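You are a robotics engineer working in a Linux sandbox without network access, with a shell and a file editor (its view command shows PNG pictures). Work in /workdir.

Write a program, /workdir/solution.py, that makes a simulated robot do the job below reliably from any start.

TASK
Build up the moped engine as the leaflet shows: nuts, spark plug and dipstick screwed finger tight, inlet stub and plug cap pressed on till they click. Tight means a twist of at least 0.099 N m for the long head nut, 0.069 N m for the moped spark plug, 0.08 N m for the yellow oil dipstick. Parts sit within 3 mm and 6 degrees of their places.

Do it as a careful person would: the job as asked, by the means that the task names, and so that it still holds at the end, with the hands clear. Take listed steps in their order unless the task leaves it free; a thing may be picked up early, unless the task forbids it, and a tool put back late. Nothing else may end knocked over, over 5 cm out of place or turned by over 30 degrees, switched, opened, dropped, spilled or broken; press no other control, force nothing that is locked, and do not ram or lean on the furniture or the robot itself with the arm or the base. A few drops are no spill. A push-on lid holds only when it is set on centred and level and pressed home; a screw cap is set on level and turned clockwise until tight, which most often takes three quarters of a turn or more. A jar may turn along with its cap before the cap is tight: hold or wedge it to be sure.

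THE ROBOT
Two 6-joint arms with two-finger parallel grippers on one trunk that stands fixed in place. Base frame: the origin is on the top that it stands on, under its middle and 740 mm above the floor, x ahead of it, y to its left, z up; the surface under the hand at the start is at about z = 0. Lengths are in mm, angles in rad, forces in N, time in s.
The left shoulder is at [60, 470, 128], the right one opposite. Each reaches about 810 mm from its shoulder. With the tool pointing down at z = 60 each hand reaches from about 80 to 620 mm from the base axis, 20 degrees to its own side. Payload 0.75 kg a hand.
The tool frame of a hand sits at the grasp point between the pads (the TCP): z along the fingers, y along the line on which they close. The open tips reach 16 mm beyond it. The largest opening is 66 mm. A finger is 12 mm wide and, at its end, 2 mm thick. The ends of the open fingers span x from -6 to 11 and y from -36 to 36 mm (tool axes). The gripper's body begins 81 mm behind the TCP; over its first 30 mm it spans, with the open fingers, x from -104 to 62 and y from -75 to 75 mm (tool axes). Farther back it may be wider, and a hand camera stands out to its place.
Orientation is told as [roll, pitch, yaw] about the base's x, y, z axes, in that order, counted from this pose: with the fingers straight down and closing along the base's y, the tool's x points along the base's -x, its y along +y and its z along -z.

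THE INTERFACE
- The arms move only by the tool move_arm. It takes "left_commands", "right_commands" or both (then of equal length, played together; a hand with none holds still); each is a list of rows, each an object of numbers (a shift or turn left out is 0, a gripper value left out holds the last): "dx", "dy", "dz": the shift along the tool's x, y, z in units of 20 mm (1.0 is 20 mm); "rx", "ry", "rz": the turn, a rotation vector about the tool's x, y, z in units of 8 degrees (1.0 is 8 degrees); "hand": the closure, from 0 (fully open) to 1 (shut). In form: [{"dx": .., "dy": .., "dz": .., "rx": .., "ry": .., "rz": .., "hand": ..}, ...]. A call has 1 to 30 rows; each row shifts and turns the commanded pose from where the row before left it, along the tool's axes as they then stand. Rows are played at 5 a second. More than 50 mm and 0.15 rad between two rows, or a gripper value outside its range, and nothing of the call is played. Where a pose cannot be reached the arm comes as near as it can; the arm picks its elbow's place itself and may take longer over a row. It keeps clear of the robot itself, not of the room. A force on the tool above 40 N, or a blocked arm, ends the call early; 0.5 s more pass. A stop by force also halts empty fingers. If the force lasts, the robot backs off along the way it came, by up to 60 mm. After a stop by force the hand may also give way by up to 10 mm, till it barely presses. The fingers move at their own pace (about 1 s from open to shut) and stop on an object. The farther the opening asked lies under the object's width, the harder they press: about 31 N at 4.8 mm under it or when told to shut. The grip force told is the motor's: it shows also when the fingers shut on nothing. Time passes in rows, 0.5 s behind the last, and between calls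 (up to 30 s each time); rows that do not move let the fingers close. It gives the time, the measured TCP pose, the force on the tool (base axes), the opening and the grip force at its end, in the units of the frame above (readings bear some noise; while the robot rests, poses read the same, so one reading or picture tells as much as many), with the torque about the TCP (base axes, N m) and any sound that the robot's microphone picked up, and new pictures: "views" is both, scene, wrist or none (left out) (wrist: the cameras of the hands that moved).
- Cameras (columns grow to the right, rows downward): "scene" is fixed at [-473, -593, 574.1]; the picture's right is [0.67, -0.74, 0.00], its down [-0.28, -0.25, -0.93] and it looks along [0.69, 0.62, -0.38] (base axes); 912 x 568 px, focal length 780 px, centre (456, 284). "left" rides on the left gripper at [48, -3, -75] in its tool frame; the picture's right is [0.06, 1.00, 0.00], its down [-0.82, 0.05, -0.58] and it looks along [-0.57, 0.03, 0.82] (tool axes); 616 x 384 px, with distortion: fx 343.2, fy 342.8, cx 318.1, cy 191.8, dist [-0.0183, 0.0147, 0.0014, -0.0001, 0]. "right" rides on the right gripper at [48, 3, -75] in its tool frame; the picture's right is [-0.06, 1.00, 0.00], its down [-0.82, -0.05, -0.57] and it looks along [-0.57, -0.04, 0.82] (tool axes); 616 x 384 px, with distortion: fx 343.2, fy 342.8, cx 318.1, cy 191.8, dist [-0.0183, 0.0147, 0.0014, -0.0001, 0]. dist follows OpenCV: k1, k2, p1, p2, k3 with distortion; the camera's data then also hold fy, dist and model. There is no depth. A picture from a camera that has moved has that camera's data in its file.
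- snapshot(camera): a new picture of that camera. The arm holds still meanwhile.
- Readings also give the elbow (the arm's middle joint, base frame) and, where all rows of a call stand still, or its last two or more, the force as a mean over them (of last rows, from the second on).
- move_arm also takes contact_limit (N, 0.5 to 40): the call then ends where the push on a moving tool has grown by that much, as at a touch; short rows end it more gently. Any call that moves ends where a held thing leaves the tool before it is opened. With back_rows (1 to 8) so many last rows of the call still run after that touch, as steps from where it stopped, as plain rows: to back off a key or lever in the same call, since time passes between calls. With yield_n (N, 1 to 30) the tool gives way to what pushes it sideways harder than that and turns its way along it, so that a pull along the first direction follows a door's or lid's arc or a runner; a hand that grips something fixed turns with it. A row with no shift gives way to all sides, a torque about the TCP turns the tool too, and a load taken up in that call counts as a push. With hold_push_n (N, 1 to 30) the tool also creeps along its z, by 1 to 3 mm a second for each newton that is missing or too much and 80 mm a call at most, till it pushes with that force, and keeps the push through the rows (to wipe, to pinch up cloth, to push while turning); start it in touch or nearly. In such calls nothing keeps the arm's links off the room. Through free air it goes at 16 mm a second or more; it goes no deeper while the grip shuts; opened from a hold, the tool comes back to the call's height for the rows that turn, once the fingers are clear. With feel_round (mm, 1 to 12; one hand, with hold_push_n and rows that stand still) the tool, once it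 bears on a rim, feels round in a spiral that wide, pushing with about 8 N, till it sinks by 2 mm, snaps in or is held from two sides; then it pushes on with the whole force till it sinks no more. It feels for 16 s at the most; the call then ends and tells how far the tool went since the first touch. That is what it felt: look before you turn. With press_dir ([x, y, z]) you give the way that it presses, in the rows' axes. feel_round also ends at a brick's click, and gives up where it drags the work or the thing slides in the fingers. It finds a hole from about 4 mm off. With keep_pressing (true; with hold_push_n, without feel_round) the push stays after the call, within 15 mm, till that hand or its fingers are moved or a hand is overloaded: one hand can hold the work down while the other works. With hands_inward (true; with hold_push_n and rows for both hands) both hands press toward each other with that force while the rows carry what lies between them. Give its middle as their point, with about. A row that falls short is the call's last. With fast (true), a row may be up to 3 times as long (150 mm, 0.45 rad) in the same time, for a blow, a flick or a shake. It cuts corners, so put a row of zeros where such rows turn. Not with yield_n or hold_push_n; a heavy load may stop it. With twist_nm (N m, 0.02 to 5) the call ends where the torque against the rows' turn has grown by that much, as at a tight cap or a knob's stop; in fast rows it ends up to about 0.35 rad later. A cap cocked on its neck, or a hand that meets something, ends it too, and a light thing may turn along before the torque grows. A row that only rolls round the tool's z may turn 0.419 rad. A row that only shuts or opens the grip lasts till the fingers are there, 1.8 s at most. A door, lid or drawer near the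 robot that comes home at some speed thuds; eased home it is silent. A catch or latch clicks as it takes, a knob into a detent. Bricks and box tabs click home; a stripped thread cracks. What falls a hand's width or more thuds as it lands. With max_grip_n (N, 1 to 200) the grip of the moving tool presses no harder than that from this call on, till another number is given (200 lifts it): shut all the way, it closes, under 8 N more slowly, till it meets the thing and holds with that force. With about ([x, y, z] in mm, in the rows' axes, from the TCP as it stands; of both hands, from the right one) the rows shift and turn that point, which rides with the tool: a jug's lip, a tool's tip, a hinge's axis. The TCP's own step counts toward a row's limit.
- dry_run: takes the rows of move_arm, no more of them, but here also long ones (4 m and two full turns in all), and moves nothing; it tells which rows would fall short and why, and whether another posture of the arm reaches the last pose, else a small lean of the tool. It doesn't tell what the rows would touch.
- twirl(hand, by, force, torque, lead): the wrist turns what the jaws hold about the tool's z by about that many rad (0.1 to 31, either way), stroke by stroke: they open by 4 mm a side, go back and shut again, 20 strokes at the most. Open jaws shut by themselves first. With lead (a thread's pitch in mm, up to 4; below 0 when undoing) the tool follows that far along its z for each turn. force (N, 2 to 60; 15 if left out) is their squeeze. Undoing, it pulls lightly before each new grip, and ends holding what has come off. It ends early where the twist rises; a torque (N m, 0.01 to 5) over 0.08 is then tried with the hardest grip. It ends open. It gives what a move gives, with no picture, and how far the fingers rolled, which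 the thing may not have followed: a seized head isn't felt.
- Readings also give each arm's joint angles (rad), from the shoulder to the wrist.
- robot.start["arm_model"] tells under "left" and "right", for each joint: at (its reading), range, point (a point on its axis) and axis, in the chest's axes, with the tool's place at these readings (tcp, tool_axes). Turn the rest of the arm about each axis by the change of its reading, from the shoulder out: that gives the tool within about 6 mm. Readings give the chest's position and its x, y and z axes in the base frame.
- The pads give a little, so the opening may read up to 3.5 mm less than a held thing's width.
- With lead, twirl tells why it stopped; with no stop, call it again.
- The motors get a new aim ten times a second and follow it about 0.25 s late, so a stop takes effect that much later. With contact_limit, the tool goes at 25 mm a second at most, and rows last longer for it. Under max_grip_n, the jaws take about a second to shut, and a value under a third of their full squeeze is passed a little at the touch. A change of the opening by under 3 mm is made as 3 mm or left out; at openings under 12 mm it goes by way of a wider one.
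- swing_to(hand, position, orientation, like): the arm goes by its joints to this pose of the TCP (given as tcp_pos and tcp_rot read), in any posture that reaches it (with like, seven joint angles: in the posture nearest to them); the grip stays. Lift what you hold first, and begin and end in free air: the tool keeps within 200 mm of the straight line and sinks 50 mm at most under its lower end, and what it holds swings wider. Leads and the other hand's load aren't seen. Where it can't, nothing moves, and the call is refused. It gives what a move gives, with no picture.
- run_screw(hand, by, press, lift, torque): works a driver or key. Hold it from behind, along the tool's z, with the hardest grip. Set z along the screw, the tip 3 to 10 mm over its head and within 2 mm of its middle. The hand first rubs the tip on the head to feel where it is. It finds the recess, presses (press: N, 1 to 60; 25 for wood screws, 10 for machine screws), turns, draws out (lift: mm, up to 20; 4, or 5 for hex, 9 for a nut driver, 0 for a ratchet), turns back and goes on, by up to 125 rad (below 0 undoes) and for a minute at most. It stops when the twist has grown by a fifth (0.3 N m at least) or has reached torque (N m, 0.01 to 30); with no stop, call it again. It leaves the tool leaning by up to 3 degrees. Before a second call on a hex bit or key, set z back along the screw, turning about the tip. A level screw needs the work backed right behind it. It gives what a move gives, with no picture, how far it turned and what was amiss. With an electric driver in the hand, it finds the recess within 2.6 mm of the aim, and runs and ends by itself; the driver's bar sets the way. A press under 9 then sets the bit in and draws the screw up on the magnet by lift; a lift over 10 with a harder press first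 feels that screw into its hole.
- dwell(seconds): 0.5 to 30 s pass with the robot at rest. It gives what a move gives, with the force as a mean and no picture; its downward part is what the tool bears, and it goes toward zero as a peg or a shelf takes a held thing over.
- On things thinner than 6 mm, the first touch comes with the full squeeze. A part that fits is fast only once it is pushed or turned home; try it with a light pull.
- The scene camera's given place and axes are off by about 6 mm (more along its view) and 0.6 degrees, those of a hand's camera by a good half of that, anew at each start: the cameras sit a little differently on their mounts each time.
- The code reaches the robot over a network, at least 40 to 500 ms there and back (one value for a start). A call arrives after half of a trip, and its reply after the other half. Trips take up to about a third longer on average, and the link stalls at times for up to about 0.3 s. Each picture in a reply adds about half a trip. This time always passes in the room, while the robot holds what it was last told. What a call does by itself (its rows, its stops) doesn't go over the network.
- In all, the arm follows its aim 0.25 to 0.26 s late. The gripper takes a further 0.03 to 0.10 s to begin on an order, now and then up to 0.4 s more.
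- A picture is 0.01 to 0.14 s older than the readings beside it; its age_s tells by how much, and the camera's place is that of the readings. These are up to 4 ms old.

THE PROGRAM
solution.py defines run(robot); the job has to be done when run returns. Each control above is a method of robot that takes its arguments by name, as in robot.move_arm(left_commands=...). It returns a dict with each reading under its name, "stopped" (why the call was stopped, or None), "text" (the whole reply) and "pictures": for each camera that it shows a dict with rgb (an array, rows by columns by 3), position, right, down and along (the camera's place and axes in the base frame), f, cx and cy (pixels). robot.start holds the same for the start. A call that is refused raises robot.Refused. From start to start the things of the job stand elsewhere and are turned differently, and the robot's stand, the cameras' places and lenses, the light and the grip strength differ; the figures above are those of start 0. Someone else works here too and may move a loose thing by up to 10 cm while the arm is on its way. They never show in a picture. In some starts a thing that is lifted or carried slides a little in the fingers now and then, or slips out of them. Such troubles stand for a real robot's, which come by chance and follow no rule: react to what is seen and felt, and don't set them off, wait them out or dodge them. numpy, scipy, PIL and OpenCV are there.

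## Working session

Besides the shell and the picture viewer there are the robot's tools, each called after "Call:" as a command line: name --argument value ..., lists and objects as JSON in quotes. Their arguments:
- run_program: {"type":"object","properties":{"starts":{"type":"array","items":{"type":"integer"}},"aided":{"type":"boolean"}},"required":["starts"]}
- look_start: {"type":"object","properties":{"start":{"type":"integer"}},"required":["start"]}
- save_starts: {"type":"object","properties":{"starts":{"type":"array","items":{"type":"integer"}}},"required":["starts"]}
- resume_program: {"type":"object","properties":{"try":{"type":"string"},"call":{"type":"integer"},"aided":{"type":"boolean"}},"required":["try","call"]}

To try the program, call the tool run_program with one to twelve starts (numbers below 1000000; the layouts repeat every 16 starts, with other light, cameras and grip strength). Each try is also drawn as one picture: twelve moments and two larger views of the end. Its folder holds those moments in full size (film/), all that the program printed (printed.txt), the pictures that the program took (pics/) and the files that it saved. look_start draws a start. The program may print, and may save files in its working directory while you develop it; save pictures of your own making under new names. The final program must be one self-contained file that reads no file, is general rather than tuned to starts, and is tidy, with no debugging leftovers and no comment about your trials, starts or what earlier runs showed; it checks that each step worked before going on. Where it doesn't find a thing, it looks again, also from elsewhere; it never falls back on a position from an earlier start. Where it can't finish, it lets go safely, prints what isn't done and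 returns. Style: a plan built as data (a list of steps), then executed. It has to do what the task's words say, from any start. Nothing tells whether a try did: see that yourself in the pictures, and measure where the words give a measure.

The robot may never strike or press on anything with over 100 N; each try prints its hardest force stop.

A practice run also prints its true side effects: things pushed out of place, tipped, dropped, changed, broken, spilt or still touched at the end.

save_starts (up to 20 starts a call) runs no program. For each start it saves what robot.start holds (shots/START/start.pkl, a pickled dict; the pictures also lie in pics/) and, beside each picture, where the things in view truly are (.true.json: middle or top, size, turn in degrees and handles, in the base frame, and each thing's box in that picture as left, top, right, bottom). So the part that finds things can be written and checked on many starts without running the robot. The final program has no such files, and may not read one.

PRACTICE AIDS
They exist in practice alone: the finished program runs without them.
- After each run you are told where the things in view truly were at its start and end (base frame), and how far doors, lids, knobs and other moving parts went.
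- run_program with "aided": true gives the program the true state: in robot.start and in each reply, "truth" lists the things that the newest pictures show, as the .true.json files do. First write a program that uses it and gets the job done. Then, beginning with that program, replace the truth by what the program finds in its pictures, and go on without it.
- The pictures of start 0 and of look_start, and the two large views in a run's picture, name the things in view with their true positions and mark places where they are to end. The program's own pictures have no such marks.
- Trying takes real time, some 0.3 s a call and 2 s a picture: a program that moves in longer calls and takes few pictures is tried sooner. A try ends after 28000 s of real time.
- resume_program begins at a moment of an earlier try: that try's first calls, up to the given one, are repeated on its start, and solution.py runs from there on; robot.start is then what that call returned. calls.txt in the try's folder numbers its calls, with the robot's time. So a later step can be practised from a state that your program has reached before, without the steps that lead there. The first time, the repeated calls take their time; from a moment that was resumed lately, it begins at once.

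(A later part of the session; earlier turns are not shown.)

```bash
cd /workdir && cat src/10_geom.py src/15_shape.py src/20_view.py
```

```text
from copy import copy
from functools import cached_property, lru_cache
from itertools import product

import cv2
import numpy as np
from scipy.sparse import coo_matrix
from scipy.sparse.csgraph import connected_components
from scipy.spatial import ConvexHull
from scipy.spatial.transform import Rotation

cv2.setNumThreads(1)

# ---------------------------------------------------------------- geometry
# Poses are 4 x 4 matrices; lengths are in mm and angles in rad.

DEG = np.pi / 180
X, Y, Z = np.eye(3)
norm = np.linalg.norm
inv = np.linalg.inv


def unit(v):
    return np.asarray(v, float) / (norm(v, axis=-1, keepdims=True) + 1e-12)


def exp(w):
    return cv2.Rodrigues(np.asarray(w, float))[0]


def log(R):
    return Rotation.from_matrix(R).as_rotvec()


def pose(p=(0, 0, 0), R=None):
    T = np.eye(4)
    T[:3, 3] = p
    if R is not None:
        T[:3, :3] = R
    return T


def shift(x=0.0, y=0.0, z=0.0):
    return pose((x, y, z))


def turn(axis, angle):
    return pose(R=exp(unit(axis) * angle))


def apply(T, points):
    return np.asarray(points, float) @ T[:3, :3].T + T[:3, 3]


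def gap(A, B):
    """Shift and rotation vector, in base axes, that take pose A to pose B."""
    return np.r_[B[:3, 3] - A[:3, 3], log(B[:3, :3] @ A[:3, :3].T)]


def nudge(T, d):
    """The inverse of gap: T shifted by d[:3] and turned about its origin by d[3:]."""
    return pose(T[:3, 3] + d[:3], exp(d[3:]) @ T[:3, :3])


def frame(p, z, x):
    """The pose at p with this z axis and its x axis as near to x as can be."""
    z = unit(z)
    x = unit(x - np.dot(x, z) * z)
    return pose(p, np.c_[x, np.cross(z, x), z])


def heading(angle):
    return np.array([np.cos(angle), np.sin(angle), 0.0])


def wrap(angle, period=2 * np.pi):
    return (angle + period / 2) % period - period / 2


def yaw_of(T):
    return np.arctan2(T[1, 0], T[0, 0])


def angle_between(a, b):
    return np.arccos(np.clip(np.dot(unit(a), unit(b)), -1, 1))


def skew(v):
    o = np.zeros(len(v))
    return np.stack([o, -v[:, 2], v[:, 1], v[:, 2], o, -v[:, 0], -v[:, 1], v[:, 0], o], 1).reshape(-1, 3, 3)


DOWN = pose(R=np.diag([-1.0, 1.0, -1.0]))


def tool_at(p, yaw=0.0, pitch=0.0):
    """Fingers down; the camera looks toward the heading yaw, and more steeply down with pitch."""
    return pose(p) @ turn(Z, yaw) @ turn(Y, pitch) @ DOWN


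# -------------------------------------------------------------- kinematics
# Six joints: waist, shoulder, elbow, forearm roll, wrist pitch, wrist roll.

SIDE = {"left": 1, "right": -1}
SHOULDER = {hand: np.array([60.0, 470.0 * s, 128.0]) for hand, s in SIDE.items()}
UPPER_ARM, FOREARM, HAND = np.array([59.55, 0.0, 300.0]), 300.0, 199.8
JOINT_LOW = np.array([-2.9, -1.6, 0.42, -2.6, 0.35, -2.95])
JOINT_HIGH = np.array([2.9, 1.18, 2.9, 2.6, 2.15, 2.95])
STIFFNESS = np.array([43.0, 265.0, 227.0, 10.4, 37.0, 10.4])


def chain(hand, q):
    """The tool's pose, and each joint's axis and a point on it."""
    R1 = exp(Z * q[0]) @ exp(Y * q[1])
    R2 = R1 @ exp(Y * q[2])
    R3 = R2 @ exp(Z * q[3])
    R4 = R3 @ exp(Y * q[4]) @ exp(Z * q[5])
    elbow = SHOULDER[hand] + R1 @ UPPER_ARM
    wrist = elbow + R2[:, 2] * FOREARM
    axes = np.array([Z, R1[:, 1], R2[:, 1], R2[:, 2], R3[:, 1], R4[:, 2]])
    points = np.array([SHOULDER[hand], SHOULDER[hand], elbow, elbow, wrist, wrist])
    return pose(wrist + R4[:, 2] * HAND, R4), axes, points


def forward(hand, q):
    return chain(hand, q)[0]


def jacobian(hand, q):
    T, axes, points = chain(hand, q)
    return np.c_[np.cross(axes, T[:3, 3] - points), axes].T


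def inverse(hand, T):
    """Joint angles for T with the elbow up and the wrist bent down, or None if it is too far."""
    w = T[:3, 3] - T[:3, 2] * HAND - SHOULDER[hand]
    a, b, d = norm(UPPER_ARM), FOREARM, norm(w)
    if not abs(a - b) + 1 < d < a + b:
        return None
    upper = np.arctan2(np.hypot(w[0], w[1]), w[2]) - np.arccos((a * a + d * d - b * b) / (2 * a * d))
    lean = np.arctan2(UPPER_ARM[0], UPPER_ARM[2])
    q0, q1 = np.arctan2(w[1], w[0]), upper - lean
    q2 = np.pi - np.arccos((a * a + b * b - d * d) / (2 * a * b)) + lean
    W = (exp(Z * q0) @ exp(Y * (q1 + q2))).T @ T[:3, :3]
    return np.array([q0, q1, q2, np.arctan2(W[1, 2], W[0, 2]), np.arccos(np.clip(W[2, 2], -1, 1)),
                     np.arctan2(W[2, 1], -W[2, 0])])


# ------------------------------------------------------------------ shapes

def circle(r, z, x=0.0, y=0.0, n=32):
    a = np.arange(n) * 2 * np.pi / n
    return np.c_[x + r * np.cos(a), y + r * np.sin(a), np.full(n, float(z))]


def rod(r, low, high, x=0.0, y=0.0, n=32):
    return np.r_[circle(r, low, x, y, n), circle(r, high, x, y, n)]


def oblong(half_x, half_y, z, x=0.0, y=0.0, corner=0.0):
    """The outline of a level rectangle with rounded corners."""
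    arc = np.linspace(0, np.pi / 2, 6 if corner else 1)
    return np.array([(x + sx * (half_x - corner) + corner * np.cos(a + k * np.pi / 2),
                      y + sy * (half_y - corner) + corner * np.sin(a + k * np.pi / 2), z)
                     for k, (sx, sy) in enumerate(((1, 1), (-1, 1), (-1, -1), (1, -1))) for a in arc])


def block(half_x, half_y, low, high, x=0.0, y=0.0, corner=0.0):
    return np.r_[oblong(half_x, half_y, low, x, y, corner), oblong(half_x, half_y, high, x, y, corner)]


def skin(solid, spacing):
    """Points all over the surface of a convex solid."""
    points = []
    for corners in solid[ConvexHull(solid).simplices]:
        a, b, c = np.roll(corners, -norm(np.roll(corners, 1, 0) - np.roll(corners, 2, 0), axis=1).argmin(), 0)
        s, t = (np.linspace(0, 1, int(1.3 * norm(side) / spacing) + 2) for side in (b - a, c - b))
        points.append((a + s[:, None, None] * (b - a + t[:, None] * (c - b))).reshape(-1, 3))
    points = np.concatenate([solid] + points)
    return points[np.unique((points // spacing).astype(int) @ (1, 4096, 4096 ** 2), return_index=True)[1]]


class Shape:
    """Convex solids, given by their corners, and closed lines on them (counter-clockwise from outside).

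    bulk are solids that hide things and stand in the way, but whose edges are not looked for.
    """

    def __init__(self, solids, lines=(), bulk=(), spacing=1.0):
        self.solids = [*solids, *bulk]
        self.corners = np.concatenate(self.solids)
        self.middle = (self.corners.min(0) + self.corners.max(0)) / 2
        self.radius = norm(self.corners - self.middle, axis=1).max()
        self.centres = np.array([(solid.min(0) + solid.max(0)) / 2 for solid in self.solids])
        self.radii = np.array([norm(solid - centre, axis=1).max() for solid, centre in zip(self.solids, self.centres)])
        self.faces, edges = [], [np.zeros((0, 4, 3))]
        for k, points in enumerate(self.solids):
            hull = ConvexHull(points)
            self.faces.append(np.unique(hull.equations.round(5), axis=0))
            for c in range(3 * (k < len(solids))):
                ends, other = points[np.delete(hull.simplices, c, 1)], hull.neighbors[:, c]
                n1, n2 = hull.equations[:, :3], hull.equations[other, :3]
                real = (other > np.arange(len(other))) & ((n1 * n2).sum(1) < 0.9999)
                edges.append(np.stack([ends[:, 0], ends[:, 1], n1, n2], 1)[real])
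        for line in lines:
            ahead = np.roll(line, -1, 0)
            normal = np.broadcast_to(unit(np.cross(line, ahead).sum(0)), line.shape)
            edges.append(np.stack([line, ahead, normal, normal], 1))
        a, b, n1, n2 = np.concatenate(edges).transpose(1, 0, 2)
        count = np.ceil(norm(b - a, axis=1) / spacing).astype(int)
        i = np.repeat(np.arange(len(a)), count)
        t = (np.arange(len(i)) - (np.cumsum(count) - count)[i] + 0.5) / count[i]
        self.points, self.along = a[i] + (b - a)[i] * t[:, None], unit(b - a)[i]
        self.length = (norm(b - a, axis=1) / count)[i]
        self.normals = np.stack([n1, n2], 1)[i]
        bend = (n1 * n2).sum(1)[i]
        self.sharp = (bend < 0.8) | (bend > 0.99999)

    def hides(self, points, eye, margin=-0.25):
        """Which points, in the shape's frame, lie behind or within its solids as seen from eye."""
        hidden = np.zeros(len(points), bool)
        way, offsets = eye - points, eye - self.centres
        squares, along = np.einsum("ni,ni->n", way, way)[:, None], way @ offsets.T
        t = np.clip(along / squares, 0, 1)
        passes = (offsets ** 2).sum(1) + t * (t * squares - 2 * along) < (self.radii + margin + 1) ** 2
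        for k in np.flatnonzero(passes.any(0)):
            near, faces = np.flatnonzero(passes[:, k] & ~hidden), self.faces[k]
            outside, rate = faces[:, :3] @ points[near].T + (faces[:, 3:] - margin), faces[:, :3] @ way[near].T
            cross = -outside / np.where(np.abs(rate) < 1e-9, 1e-9, rate)
            enter = np.where(rate <= -1e-9, cross, 0).max(0, initial=0)
            hidden[near] = enter < np.where(rate > -1e-9, cross, 1).min(0, initial=1)
        return hidden

    def outline(self, eye):
        """Indices of the edge points that show from eye."""
        facing = np.einsum("nij,nj->ni", self.normals, eye - self.points) > 0
        i = np.flatnonzero(facing.any(1) & (self.sharp | ~facing.all(1)))
        return i[~self.hides(self.points[i], eye)]

    def around(self, point, radius):
        """This shape with only the edges near a point."""
        shape, near = copy(self), norm(self.points - point, axis=1) < radius
        for name in ("points", "along", "length", "normals", "sharp"):
            setattr(shape, name, getattr(self, name)[near])
        return shape

    @cached_property
    def cloud(self):
        return np.concatenate([skin(solid, np.clip(np.ptp(solid, axis=0).max() / 60, 1.5, 5)) for solid in self.solids])


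# ---------------------------------------------------------------- pictures

@lru_cache(maxsize=64)
def fingers(width):
    """Both fingers' blades and knuckles in the tool frame."""
    blade = [(-2, 0, 16.3), (8.8, 0, 16.3), (-2, 1.5, 16.3), (8.8, 1.5, 16.3),
             (-19, 3.5, -40), (21, 3.5, -40), (-19, 23, -40), (21, 23, -40)]
    knuckle = [(x, y, z) for z, xs, ys in ((-39, (-19, 21), (3.5, 23)), (-48, (-25, 28), (4, 25.5)), (-58, (-27, 30), (4, 27)),
                                           (-76, (-19, 20), (5, 28))) for x in xs for y in ys]
    return [(np.array(part) + (0, width / 2, 0)) * (1, s, 1) for s in (1, -1) for part in (blade, knuckle)]


@lru_cache(maxsize=64)
def finger_shape(width):
    return Shape([], bulk=fingers(width))


@lru_cache(maxsize=8)
def slopes(view):
    """The picture's Lab gradient: three channels along the rows, three down the columns."""
    lab = cv2.cvtColor(view.rgb.astype(np.float32) / 255, cv2.COLOR_RGB2Lab)
    smooth = cv2.GaussianBlur(lab, (0, 0), 0.6) * np.float32([1, 1.5, 1.5])
    return [cv2.Scharr(smooth, cv2.CV_32F, *d, scale=1 / 32) for d in ((1, 0), (0, 1))]


def sample(image, uv):
    flat = np.asarray(uv, np.float32).reshape(-1, 1, 2)
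    pieces = [cv2.remap(image, flat[i:i + 30000], None, cv2.INTER_LINEAR) for i in range(0, len(flat), 30000)]
    return np.concatenate(pieces or [np.zeros(0)]).reshape(uv.shape[:-1] + image.shape[2:])


class View:
    """A picture of a hand's camera, freed of distortion, with the arm's state when it was taken."""

    def __init__(self, arm, picture):
        self.arm, self.q, self.width = arm, arm.q.copy(), round(arm.width * 2) / 2
        self.K = np.array([[picture["f"], 0, picture["cx"]], [0, picture["fy"], picture["cy"]], [0, 0, 1]])
        self.f = picture["f"]
        self.rgb = cv2.undistort(picture["rgb"], self.K, np.asarray(picture["dist"], float))
        self.size = np.array(self.rgb.shape[1::-1])
        self.place()

    def place(self):
        """Works out where the camera was, and which pixels the fingers leave free."""
        self.tool = self.arm.tool_for(self.q)
        self.T = self.tool @ self.arm.mount
        self.eye = self.T[:3, 3]
        self.load = [(self.arm.load.kind.shape, self.tool @ self.arm.held, 1.5)] if self.arm.load else []
        free = np.zeros(self.rgb.shape[:2], np.uint8)
        free[3:-3, 3:-3] = 1
        for part in fingers(self.width):
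            outline = cv2.convexHull(self.project(apply(self.tool, part)).round().astype(np.int32))
            cv2.fillConvexPoly(free, outline, 0)
        self.free = cv2.erode(free, np.ones((7, 7), np.uint8))

    def in_hand(self):
        """This view in the tool's frame, for looking at the load."""
        view = copy(self)
        view.tool, view.T, view.eye, view.load = np.eye(4), self.arm.mount, self.arm.mount[:3, 3], []
        return view

    def project(self, points):
        p = (np.asarray(points, float) - self.eye) @ self.T[:3, :3] @ self.K.T
        return p[..., :2] / np.maximum(p[..., 2:], 5.0)

    def depth(self, points):
        return (np.asarray(points, float) - self.eye) @ self.T[:3, 2]

    def rays(self, uv):
        uv = np.asarray(uv, float)
        return unit(np.concatenate([uv, np.ones_like(uv[..., :1])], -1) @ inv(self.K).T @ self.T[:3, :3].T)

    def on_level(self, uv, z):
        d = self.rays(uv)
        return self.eye + d * (z - self.eye[2]) / np.minimum(d[..., 2:], -1e-3)

    def shows(self, points, screens=()):
        """Which points are in the picture and hidden neither by the fingers or their load nor by screens (shape, pose)."""
        uv = self.project(points)
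        shown = (uv > 4).all(1) & (uv < self.size - 5).all(1) & (self.depth(points) > 20)
        if not shown.any():
            return shown
        middle = points[shown].mean(0)
        size, sight = norm(points[shown] - middle, axis=1).max(), unit(middle - self.eye)
        for shape, T, margin in [(finger_shape(self.width), self.tool, 0.8), *self.load, *((*s, -0.25) for s in screens)]:
            offset = apply(T, shape.middle) - self.eye
            if offset @ offset - (offset @ sight) ** 2 < (size + shape.radius) ** 2:
                back = inv(T)
                shown[shown] = ~shape.hides(apply(back, points[shown]), apply(back, self.eye), margin)
        return shown

    def contrast(self, uv, across):
        """How sharply the colour changes at these pixels in these directions."""
        gx, gy = slopes(self)
        return norm(sample(gx, uv) * across[..., :1] + sample(gy, uv) * across[..., 1:], axis=-1)


# ------------------------------------------------------- fitting to pictures

class Edges:
    """The edge points of a shape at pose T that one view should show."""

    def __init__(self, shape, T, view, screens=()):
        i = shape.outline(apply(inv(T), view.eye))
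        i = i[view.shows(apply(T, shape.points[i]), screens)]
        self.view, self.local, self.along, self.length = view, shape.points[i], shape.along[i], shape.length[i]
        self.move(T)

    def move(self, T):
        view = self.view
        self.points = apply(T, self.local)
        self.uv = view.project(self.points)
        run = (view.project(self.points + 0.1 * self.along @ T[:3, :3].T) - self.uv) * 10
        self.pixels = np.minimum(norm(run, axis=1) * self.length, 4.0)
        self.across = unit(run)[:, ::-1] * (1, -1)

    def profile(self, offsets):
        """Contrast at these distances across each point."""
        uv = self.uv[:, None] + self.across[:, None] * offsets[:, None]
        return self.view.contrast(uv, self.across[:, None])

    def search(self, reach):
        """How far across each point the likeliest true edge lies, and how much to trust that."""
        offsets = np.linspace(-1, 1, 21) * (2 * reach + 1)
        g = self.profile(offsets)
        peak = (g[:, 1:-1] >= g[:, :-2]) & (g[:, 1:-1] > g[:, 2:])
        merit = peak * g[:, 1:-1] ** 2 / (g[:, 1:-1] ** 2 + 2.5) * np.exp(-0.5 * (offsets[1:-1] / (reach + 0.5)) ** 2)
        k, rows = merit.argmax(1) + 1, np.arange(len(g))
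        before, top, after = g[rows, k - 1], g[rows, k], g[rows, k + 1]
        fine = np.clip(0.5 * (after - before) / np.maximum(2 * top - before - after, 1e-6), -0.5, 0.5)
        return offsets[k] + fine * (offsets[1] - offsets[0]), merit.any(1) * top ** 2 / (top ** 2 + 2.5)

    def jacobian(self, T):
        """Pixels across each point for each unit of nudge to T."""
        view, z = self.view, self.view.depth(self.points)[:, None]
        tilt = ((self.uv - view.K[:2, 2]) * self.across).sum(1, keepdims=True)
        g = np.c_[self.across * np.diag(view.K)[:2], -tilt] / z @ view.T[:3, :3].T
        return np.c_[g, np.cross(self.points - T[:3, 3], g)]


def fit(shape, T, views, spread, reach=4.0, screens=(), axes=np.eye(3), pivot=None):
    """The pose near T at which the shape's edges lie on those of the views.

    spread tells how far the pose may differ from T, along and about axes through the shape's point pivot.
    Also gives the share of the edges that was found, and their length in pixels.
    """
    pivot = pose(shape.middle if pivot is None else pivot)
    start, turn_both = T @ pivot, np.kron(np.eye(2), axes)
    prior = turn_both @ np.diag(np.asarray(spread, float) ** -2) @ turn_both.T
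    while True:
        seen = [e for e in (Edges(shape, T, view, screens) for view in views) if len(e.uv)]
        for _ in range(3):
            H, b = prior.copy(), -prior @ gap(start, T @ pivot)
            for e in seen:
                d, trust = e.search(reach)
                J = e.jacobian(T @ pivot)
                w = e.pixels * trust / (1 + (d / reach) ** 2) ** 2 / (8 * reach ** 2)
                H += J.T @ (J * w[:, None])
                b += J.T @ (d * w)
            T = nudge(T @ pivot, np.linalg.solve(H, b)) @ inv(pivot)
            for e in seen:
                e.move(T)
        if reach <= 0.8:
            break
        reach = max(0.8, reach / 1.7)
    found = total = 0.0
    for e in seen:
        d, trust = e.search(1.0)
        found += (e.pixels * trust * np.exp(-0.5 * (d / 0.9) ** 2)).sum()
        total += e.pixels.sum()
    return T, found / (total + 30), total
```

```bash
cd /workdir && cat src/30_arm.py src/40_calib.py src/50_parts.py
```

```text
# -------------------------------------------------------------------- arms

WIDEST = 66.0
TIP = 16.0
PAD = 3.3
TICK = 1.5e-3
WANDER, WANDER_LENGTH = np.repeat([1.0, 3.5e-3], 3), 20.0


class Trouble(Exception):
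    """Something did not work out; the step at hand may be tried again."""


def read_pose(reply, hand):
    R = Rotation.from_euler("xyz", reply[hand + "_tcp_rot"]).as_matrix()
    return pose(reply[hand + "_tcp_pos"], R) @ DOWN


def camera_pose(picture):
    return frame(picture["position"], picture["along"], np.asarray(picture["right"]))


def joints_near(hand, T, q):
    """Joint angles for T that lie next to q."""
    q = q.copy()
    for _ in range(5):
        J, error = jacobian(hand, q), gap(forward(hand, q), T)
        J[3:] *= 200
        error[3:] *= 200
        q += np.linalg.solve(J.T @ J + 4 * np.eye(6), J.T @ error)
    return q


class Lag:
    """A Kalman filter for how far the joints stay behind their aims.

    Its state is each joint's sag and friction, and a wander of the whole aim that changes as the aim travels.
    """

    def __init__(self, hand):
        self.hand = hand
        self.value = np.r_[0, -14, -9, 0, 0, 0, 5, 11, 9, 3.5, 3, 4, np.zeros(6)] * 1e-3
        self.doubt = np.diag(np.r_[[3e-3] * 6, [1.5e-3] * 6, WANDER] ** 2)

    @property
    def friction(self):
        return self.value[6:12]

    def terms(self, q, way):
        """The shoulder's sag grows with the arm's reach."""
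        reach = UPPER_ARM[0] * np.cos(q[1]) + UPPER_ARM[2] * np.sin(q[1]) + FOREARM * np.sin(q[1] + q[2])
        return np.c_[np.diag([1, (reach - 110) / 240, 1, 1, 1, 1]), np.diag(way * np.ones(6)), -inv(jacobian(self.hand, q))]

    def lead(self, q, way=0):
        return self.terms(q, way) @ self.value

    def travel(self, distance):
        keep = np.r_[np.ones(12), np.full(6, np.exp(-distance / WANDER_LENGTH))]
        drift = np.array([0.3, 1, 1, 0.3, 0.3, 0.3] + [0.1] * 6) * 1e-4
        self.value *= keep
        self.doubt *= np.outer(keep, keep)
        self.doubt += np.diag(np.r_[drift ** 2 * distance, WANDER ** 2 * (1 - keep[12:] ** 2)])

    def learn(self, q, ahead, moved):
        """Takes note that the joints have moved so far, to q, and that their aims lie so far ahead."""
        strain = (ahead - self.lead(q)) / self.friction
        slid = (np.abs(strain) > 1) | (np.abs(moved) > 0.7 * TICK) & (strain * np.sign(moved) > 0.2)
        H = self.terms(q, np.sign(strain))[slid]
        gain = self.doubt @ H.T @ inv(H @ self.doubt @ H.T + np.eye(len(H)) * TICK ** 2)
        self.value += gain @ (ahead[slid] - H @ self.value)
        self.value[6:12] = np.clip(self.friction, 1.5e-3, 16e-3)
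        self.doubt -= gain @ H @ self.doubt


class Arm:
    """One arm. All poses given to it are true ones; it allows for its joints' offsets, sag and friction."""

    def __init__(self, robot, hand, team):
        self.robot, self.hand, self.team = robot, hand, team
        self.offsets, self.base, self.lag = np.zeros(6), np.eye(4), Lag(hand)
        self.opening, self.view, self.gains = WIDEST, None, np.ones(3, np.float32)
        self.load = self.grip = self.grasped = self.held = None
        self.burden, self.match, self.heard = 0.0, 0.0, ""
        self.read(robot.start)
        self.aim = read_pose(robot.start, hand)
        self.mount = self.told_mount = inv(self.aim) @ camera_pose(robot.start["pictures"][hand])
        self.home = tool_at((270, 400 * SIDE[hand], 290))

    @property
    def other(self):
        return next(arm for arm in self.team.values() if arm is not self)

    def tool_for(self, q):
        return self.base @ forward(self.hand, q + self.offsets)

    @property
    def tool(self):
        return self.tool_for(self.q)

    def joints(self, T):
        """The joint readings that put the tool at T, or None."""
        q = inverse(self.hand, inv(self.base) @ T)
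        if q is None:
            return None
        q = q - self.offsets
        return q if (q > JOINT_LOW).all() and (q < JOINT_HIGH).all() else None

    def read(self, reply):
        q = np.array(reply[self.hand + "_joint angles"])[[0, 1, 3, 4, 5, 6]]
        q[[0, 3, 5]] *= -SIDE[self.hand]
        self.q = joints_near(self.hand, read_pose(reply, self.hand), q)
        self.width = reply[self.hand + "_gripper_width"]
        self.wrench = np.r_[reply[self.hand + "_ft_force"], reply[self.hand + "_wrist_torque"]]
        if self.load:
            self.load.T = self.tool @ self.held

    def call(self, name, **arguments):
        reply = getattr(self.robot, name)(**arguments)
        if name != "snapshot":
            for arm in self.team.values():
                arm.read(reply)
        self.heard += f" {reply.get('heard', '')}".rstrip()
        picture = reply.get("pictures", {}).get(self.hand)
        if picture is not None:
            self.q = joints_near(self.hand, camera_pose(picture) @ inv(self.told_mount), self.q)
            self.view = View(self, picture)
        return reply

    def preview(self, T):
        """The view that the camera would have with the tool at T, but for its picture."""
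        view = copy(self.view)
        view.q, view.width = self.joints(T), round(self.opening)
        view.place()
        return view

    def look(self):
        self.call("snapshot", camera=self.hand)
        return self.view

    def rows(self, steps, look=False, **options):
        """Plays steps, each a change of pose in the tool's axes."""
        rows = [dict(zip(("dx", "dy", "dz", "rx", "ry", "rz", "hand"),
                         map(float, (*step[:3, 3] / 20, *log(step[:3, :3]) / (8 * DEG), 1 - self.opening / WIDEST))))
                for step in steps]
        self.lag.travel(sum(norm(step[:3, 3]) + 100 * norm(log(step[:3, :3])) for step in steps))
        for i in range(0, len(rows), 30):
            views = "wrist" if look and i + 30 >= len(rows) else "none"
            reply = self.call("move_arm", **{self.hand + "_commands": rows[i:i + 30]}, views=views, **options)
            why, part = reply["stopped"] or "", self.load
            lost = part and self.opening == 0 and ("left the tool" in why or self.width < self.grip.width - 9)
            if lost:
                self.release()
                part.lost = True
            if why:
                self.anchor()
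            if lost:
                raise Trouble(f"the {part.kind.name} slipped out of the fingers")
            if why and not ("twist_nm" in options and "torque" in why):
                raise Trouble(f"the {self.hand} arm was {why}")
        return reply

    def play(self, aims, look=False, free=False, **options):
        """Runs through joint aims, one a row; free tells that the tool touches nothing."""
        steps, before = [], self.q
        for q in aims:
            start, way = self.aim, gap(self.aim, forward(self.hand, q))
            n = int(max(norm(way[:3]) / 48, norm(way[3:]) / 0.148)) + 1
            for t in np.arange(1, n + 1) / n:
                T = nudge(start, way * t)
                steps.append(inv(self.aim) @ T)
                self.aim = T
        reply = self.rows(steps, look, **options)
        if free:
            self.lag.learn(self.q, aims[-1] - self.q - self.give(self.q, Z * self.burden), self.q - before)
        return reply

    def give(self, q, force):
        """How far the joints' aims must lie beyond q for the tool to exert this force."""
        return jacobian(self.hand, q)[:3].T @ force / 1000 / STIFFNESS

    def aim_for(self, q, way=0):
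        return q + self.lag.lead(q, way) + self.give(q, Z * self.burden)

    def anchor(self, T=None):
        """Makes the commanded pose a known one again: T as the readings tell it, else where the arm is."""
        T = forward(self.hand, self.aim_for(self.q)) if T is None else T
        angles = Rotation.from_matrix(T[:3, :3] @ DOWN[:3, :3]).as_euler("xyz")
        self.call("swing_to", hand=self.hand, position=T[:3, 3].tolist(), orientation=angles.tolist())
        self.aim = T
        self.lag.travel(WANDER_LENGTH)

    def between(self, A, B, shares):
        """Poses on the way from A to B: the tool goes straight and turns as the joints would turn it."""
        qa, qb = (inverse(self.hand, inv(self.base) @ T) for T in (A, B))
        if qa is None or qb is None:
            raise Trouble("a pose is out of reach")
        return [pose(A[:3, 3] + (B[:3, 3] - A[:3, 3]) * t, (self.base @ forward(self.hand, qa + (qb - qa) * t))[:3, :3])
                for t in shares]

    def length(self, A, B):
        """The length of that way in mm, with turns counted in."""
        qa, qb = (inverse(self.hand, inv(self.base) @ T) for T in (A, B))
        if qa is None or qb is None:
            raise Trouble("a pose is out of reach")
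        turned = max(norm(gap(A, B)[3:]), abs(qb[5] - qa[5]) - abs(qb[0] - qa[0]))
        return max(norm(B[:3, 3] - A[:3, 3]), 300 * turned)

    def go(self, *stops, look=False, pace=1.0, push=None, free=True):
        """Goes through the stops in straight lines, easing in and out of each.

        push is a force that the tool is to exert at the end; free tells that it touches nothing.
        """
        aims, start, q, lag = [], self.tool, self.q, self.lag
        for stop in stops:
            length = self.length(start, stop)
            t = np.linspace(0, 1, int(max(length / 33, np.sqrt(length) / 2.2) / pace) + 2)[1:]
            goals = [inverse(self.hand, inv(self.base) @ T) for T in self.between(start, stop, t * t * (3 - 2 * t))]
            if any(goal is None for goal in goals):
                raise Trouble("the way is out of reach")
            goals = np.array(goals) - self.offsets
            steps = np.diff(np.r_[[q], goals], axis=0)
            moves = np.abs(steps).sum(0) > TICK
            lag.value[12:] *= np.exp(-length / WANDER_LENGTH)
            aims += [self.aim_for(goal, np.sign(step) * moves) for goal, step in zip(goals, steps)]
            start, q = stop, goals[-1]
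        if push is not None:
            aims += [aims[-1] + self.give(q, push) * share for share in (0.33, 0.67, 1)]
        return self.play(aims + aims[-1:], look, free and push is None)

    def miss(self, T):
        """The gap to pose T of the tool's nose: the underside of its load, or else its fingertips."""
        nose = pose(self.held[:3, 3] if self.load else Z * TIP)
        return gap(self.tool @ nose, T @ nose)

    def inch(self, T, look=False, free=True):
        """One small correction toward T. Turning a joint back costs accuracy, so others stand in where they can."""
        weights, q = np.array([1, 1, 0.25, 30, 30, 30]), self.q
        J = jacobian(self.hand, q + self.offsets)
        J[:3] += np.cross(J[3:].T, self.tool[:3, :3] @ (self.held[:3, 3] if self.load else Z * TIP)).T
        aim, error, options = joints_near(self.hand, self.aim, q), self.miss(T) * weights, []
        middle, levers = self.aim_for(q), norm(J[:3], axis=0) + 100
        for used in product((0, 1), repeat=6):
            A = J * weights[:, None] * used
            change = np.linalg.solve(A.T @ A + 100 * np.eye(6), A.T @ error)
            aims = np.where(used, middle + change + np.sign(change) * self.lag.friction, aim)
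            options.append((norm(A @ change - error) ** 2 + 0.05 * norm((aims - aim) * levers), used, aims))
        return self.play([min(options)[2]] * 2, look, free)

    def settle(self, T, within=0.9, tries=3):
        """Corrects the tool's pose until its nose is that near to where it should be."""
        for _ in range(tries):
            if norm(self.miss(T) * (1, 1, 0.2, 20, 20, 20)) < within:
                break
            self.inch(T)

    def roll(self, angle, advance=0.0, off=0.0, **options):
        """Turns the hand clockwise, as it looks, about a line so far off its axis, while it advances along that."""
        count = int(abs(angle) / 0.41) + 1
        step = shift(off, 0, advance / count) @ turn(Z, angle / count) @ shift(-off)
        self.aim = self.aim @ np.linalg.matrix_power(step, count)
        return self.rows([step] * count, **options)

    def set_fingers(self, opening, force=200, look=False):
        self.opening = float(np.clip(opening, 0, WIDEST))
        return self.rows([np.eye(4)] * 2, look, max_grip_n=force)

    def hold(self, part, grip, held):
        """Takes note that the fingers hold a part, with the pose held in the tool's frame."""
        self.load, self.grip, self.burden, self.match = part, grip, HOLDS[part.kind].weight, 0.0
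        self.held = self.grasped = held
        part.T = self.tool @ held

    def release(self):
        self.load, self.burden = None, 0.0


# ------------------------------------------------------------- calibration

def matched_points(views):
    """Points that several views show: for each sighting its view, its point and its direction."""
    sift = cv2.SIFT_create(1200, contrastThreshold=0.015, enable_precise_upscale=True)
    spots, marks = [], []
    for view in views:
        keys, d = sift.detectAndCompute(cv2.cvtColor(view.rgb, cv2.COLOR_RGB2GRAY), view.free)
        spots.append((np.array([k.pt for k in keys]) - view.K[:2, 2]) / np.diag(view.K)[:2])
        marks.append(np.sqrt(d / d.sum(1, keepdims=True)))
    first = np.cumsum([0] + [len(s) for s in spots])
    links = []
    for i in range(len(views)):
        for j in range(i):
            likeness = marks[i] @ marks[j].T
            a, b = np.arange(len(likeness)), likeness.argmax(1)
            second, best = np.partition(likeness, -2, axis=1)[:, -2:].T
            good = (1 - best < 0.68 * (1 - second)) & (likeness.argmax(0)[b] == a)
            a, b = a[good], b[good]
            if len(a) < 15:
                continue
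            agree = cv2.findEssentialMat(spots[i][a], spots[j][b], np.eye(3), cv2.USAC_MAGSAC, 0.999, 1 / views[i].f)[1]
            if agree is not None and agree.sum() >= 15:
                links.append(np.c_[first[i] + a, first[j] + b][agree.ravel() > 0])
    a, b = np.concatenate(links).T
    label = connected_components(coo_matrix((np.ones(len(a)), (a, b)), shape=(first[-1],) * 2), directed=False)[1]
    seen_in = np.repeat(np.arange(len(views)), np.diff(first))
    _, pair, count = np.unique(label * len(views) + seen_in, return_inverse=True, return_counts=True)
    keep = count[pair] == 1
    keep &= np.bincount(label[keep], minlength=len(label))[label] >= 2
    return seen_in[keep], np.unique(label[keep], return_inverse=True)[1], np.concatenate(spots)[keep]


def calibrate(arms, views):
    """Finds each arm's joint offsets and the true seats of its camera and base, so that all views agree."""
    seen_in, point, spot = matched_points(views)
    n, f = point.max() + 1, views[0].f
    spread = np.tile([0.05] * 6 + [2.5] * 3 + [0.005] * 3 + [1.0] * 3 + [0.004] * 3, 2)
    size = len(spread)
    x = np.zeros(size)

    def seats(arm, x):
        offsets, mount, base = x.reshape(2, 3, 6)[int(arm.hand == "right")]
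        return offsets, nudge(arm.told_mount, mount), nudge(pose(SHOULDER[arm.hand]), base) @ pose(-SHOULDER[arm.hand])

    def camera(view, x):
        offsets, mount, base = seats(view.arm, x)
        return base @ forward(view.arm.hand, view.q + offsets) @ mount

    def per_point(values):
        total = np.zeros((n,) + values.shape[1:])
        np.add.at(total, point, values)
        return total

    for round_, scale in enumerate((25, 15, 8, 4, 2, 1.2, 0.8, 0.6, 0.6, 0.6, 0.6, 0.6)):
        T = np.array([camera(view, x) for view in views])
        A = np.array([[gap(t, camera(view, x + d)) / 1e-5 for d in np.eye(size) * 1e-5] for view, t in zip(views, T)])
        eye, R = T[seen_in, :3, 3], T[seen_in, :3, :3]
        if round_ < 5:
            ray = unit(np.einsum("nij,nj->ni", R, np.c_[spot, np.ones(len(spot))]))
            across = np.eye(3) * 1.0001 - ray[:, :, None] * ray[:, None, :]
            points = np.linalg.solve(per_point(across), per_point(across @ (eye + 400 * ray)[:, :, None]))[:, :, 0]
        arm_to_point = points[point] - eye
        local = np.einsum("nji,nj->ni", R, arm_to_point)
        z = np.maximum(local[:, 2:], 20)
        error = f * (spot - local[:, :2] / z)
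        root = np.sqrt((local[:, 2] > 60) / (1 + (norm(error, axis=1) / scale) ** 2)) / max(0.4, scale / 2)
        J = np.concatenate([np.broadcast_to(np.eye(2), (len(z), 2, 2)), -(local[:, :2] / z)[:, :, None]], 2)
        Jp = (J * (f * root[:, None] / z)[:, :, None]) @ R.transpose(0, 2, 1)
        Jx = np.concatenate([-Jp, Jp @ skew(arm_to_point)], 2) @ A.transpose(0, 2, 1)[seen_in]
        r = (error * root[:, None])[:, :, None]
        Jpt, flat = Jp.transpose(0, 2, 1), Jx.reshape(-1, size)
        V, W, g = inv(per_point(Jpt @ Jp) + 1e-5 * np.eye(3)), per_point(Jpt @ Jx), per_point(Jpt @ r)
        VW = (V @ W).reshape(-1, size)
        S = flat.T @ flat - W.reshape(-1, size).T @ VW + np.diag(spread ** -2.0)
        step = np.linalg.solve(S, flat.T @ r.ravel() - VW.T @ g.ravel() - x / spread ** 2)
        x += step
        points += (V @ g)[:, :, 0] - (VW @ step).reshape(n, 3)
    for arm in arms.values():
        arm.offsets, arm.mount, arm.base = seats(arm, x)
    for view in views:
        view.place()
    fits = norm(error, axis=1) < 1
    return {hand: sum(fits[seen_in == i].sum() for i, v in enumerate(views) if v.arm.hand == hand) for hand in arms}


# -------------------------------------------------- the engine and its parts
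# A part's frame has its origin at the middle of its underside and z up, as the part is mounted.
# The engine's frame lies on the table under the cylinder; its y points away from the gearbox.

STUDS = [(28.0, -28.0), (-28.0, 28.0), (-28.0, -28.0), (28.0, 28.0)]
STUD_TOP, POCKET, FILLER = 210.0, -83.0, -144.0


def sideways(points, axis, at):
    """Points of an upright solid, laid along axis x (0) or y (1) and moved to at."""
    return points[:, [[2, 0, 1], [1, 2, 0]][axis]] + at


def stud_holes(r, z):
    return [circle(r, z, x, y, 16) for x, y in STUDS]


class Kind:
    """A kind of thing.

    turns tells in how many turns about its z it looks the same (0: in any), and nearly in how many it almost
    does. rests are the ways that it may lie, as degrees of tilt and of spin, floors the heights that it may lie
    at, and swing how far it may be turned. patch picks the solids that have its colour.
    """

    def __init__(self, name, colour, shape, turns=1, nearly=1, rests=((0, 0),), floors=(0, 12), swing=180, patch=slice(None)):
        self.name, self.colour, self.shape, self.turns, self.nearly = name, colour, shape, turns, nearly
        self.rests, self.floors, self.swing, self.patches = rests, floors, swing * DEG, shape.solids[patch]
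        self.height = shape.corners[:, 2].max()
        self.small = shape.radius < 40


def leaflet(x, left, right, depth):
    return np.array([(x + back, y, z) for back, z in ((0, 0), (0, 3), (151, 265), (154, 265), (depth, 0)) for y in (left, right)])


ENGINE = Kind("engine", "red", Shape(
    [block(75, 122.5, 0, 5, y=-51), *(rod(3.2, 100, STUD_TOP, x, y, 16) for x, y in STUDS), rod(23.5, 100, 143.6),
     block(47, 47, 64, 100, corner=12), block(40, 62.3, 62, 90, y=-105.6, corner=12), rod(13.7, 90, 101, y=FILLER)],
    [oblong(15.2, 10.4, 90, y=POCKET), circle(8.5, 101, y=FILLER)],
    [block(44, 108, 5, 62, y=-61), sideways(rod(42, -63, 0), 0, (0, 0, 52)), sideways(rod(29, -53, 0), 0, (0, -112, 42)),
     sideways(rod(7, -69, 0), 0, (0, -112, 42))], spacing=2), floors=(0,), patch=slice(1), swing=20)
BOARD = Kind("parts board", "wood", Shape(
    [block(105, 109.6, 0, 12), block(23.8, 104.8, 12, 42, x=76), block(3.2, 75, 12, 20, x=-80, y=30)],
    [oblong(14.2, 10.3, 42, x=76, y=75), oblong(8.3, 8.3, 42, x=76, y=-70)], spacing=3), floors=(0,), patch=slice(1), swing=20)
LEAFLET = Kind("leaflet", "grey", Shape([leaflet(0, 210.4, -210.4, 3)], bulk=[leaflet(4, 209, -209, 200)], spacing=4))
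NEXT_JOB = Kind("job next door", "grey", Shape([], bulk=[
    leaflet(135, -660, -1100, 200), block(100, 90, 0, 12, 10, -598), block(92, 74, 12, 60, 6, -598),
    block(15, 15, 60, 74, 80, -536), block(80, 120, 0, 150, 10, -848)]))
RACK = Kind("gasket rack", "wood", Shape(
    [block(100, 44.7, 0, 12), block(95, 3.5, 12, 24, y=13), block(95, 3.5, 12, 24, y=-13)], spacing=3), 2, floors=(0,), patch=slice(1))
STAND = Kind("robot's stand", "grey", Shape([], bulk=[
    rod(50, 0, 62), rod(35, 62, 100), np.r_[circle(20, 100), circle(20, 450, x=-170)],
    *(rod(r, low, high, *at[:2], n=16) for at in SHOULDER.values() for r, low, high in ((110, 0, 25), (65, 25, 170)))]))
REED = Kind("reed block", "yellow", Shape(
    [np.r_[oblong(13.5, 2, 0), oblong(13.5, 9.5, 16.5), oblong(13.5, 9.5, 28)], block(20.4, 17.5, 28, 30.5), rod(12.9, 30.5, 44.7)],
    [circle(10.3, 44.7)]), 2, 4, rests=[(0, 0), (64, 0), (108, 0), (76, 90), (118, 90), (180, 0)], patch=slice(1, 3))
STUB = Kind("inlet stub", "grey", Shape(
    [rod(17.6, 0, 31.7), rod(18, 3.3, 10), rod(18, 21.7, 28.5)], [circle(13.7, 31.7), circle(13.7, 0)[::-1]]),
    0, rests=[(0, 0), (20, 0), (90, 0)])
DIPSTICK = Kind("dipstick", "yellow", Shape(
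    [rod(2.8, 0.2, 20, n=16), rod(7.1, 20, 28), rod(13.7, 28, 32), block(11.7, 5.7, 32, 47.5, corner=2.5)]),
    2, rests=[(97, 90), (117, 0), (69, 0), (69, 90), (180, 0)])
GASKET = Shape([rod(30.5, 0.3, 2, n=48), *(rod(8.6, 0.3, 2, x, y, 20) for x, y in STUDS)],
               [circle(24, 2, n=48), *stud_holes(4.1, 2)])
BASE_GASKET = Kind("green base gasket", "green", GASKET, 4, floors=(0, 24))
HEAD_GASKET = Kind("copper head gasket", "copper", GASKET, 4, floors=(0, 24))
BARREL = Kind("barrel", "grey", Shape(
    [block(46, 46, 0, 70, corner=12), sideways(rod(13, 46, 60), 1, (0, 0, 28)), sideways(rod(16, 60, 66), 1, (0, 0, 28))],
    [circle(33.2, 70), circle(23.6, 70), *stud_holes(4.1, 70), sideways(circle(11, 66), 1, (0, 0, 28))], spacing=1.5), 1, 4, floors=(0,))
HEAD = Kind("cylinder head", "grey", Shape(
    [block(46, 46, 0, 11.6, corner=12), *(rod(8.7, 11.6, 22, x, y, 20) for x, y in STUDS), rod(12.4, 11.6, 15),
     *(fin for s in (1, -1) for fin in (block(37.5, 1.1, 11.6, 33, y=44 * s), block(44.5, 1.1, 11.6, 35.5, y=14.3 * s),
                                        block(13.6, 1.1, 11.6, 35.5, x=30.9 * s)))],
    [circle(7.4, 15), *stud_holes(4.2, 22)], spacing=1.5), 2, 4, floors=(0,))
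WASHER = Kind("washer", "yellow", Shape([rod(8.4, 0, 3)], [circle(3.85, 3, n=16)], spacing=0.7), 0, floors=(0, 12, 20))
NUT = Kind("head nut", "grey", Shape(
    [rod(7.5, 0.2, 26.8, n=6)], [circle(3.5, 26.8, n=16), circle(3.5, 0.2, n=16)[::-1]], spacing=0.7),
    6, rests=[(90, 0), (65, 0), (0, 0)])
PLUG = Kind("spark plug", "grey", Shape(
    [rod(7, 0, 10.5), rod(9.5, 10.5, 19), rod(11.9, 19, 26.5, n=6), np.r_[rod(5.75, 26.5, 56.6, n=20), circle(4.6, 57.8, n=20)],
     np.r_[rod(2.9, 57.8, 64.9, n=16), circle(2, 65.8, n=16)]]), 6, rests=[(0, 0), (100, 0)], floors=(0, 12, 31.5))
CAP = Kind("plug cap", "red", Shape([np.r_[rod(9.5, 0, 39), circle(8, 41)], rod(5.8, 41, 51.7)]), 0, rests=[(90, 0), (0, 0)], patch=slice(1))
```

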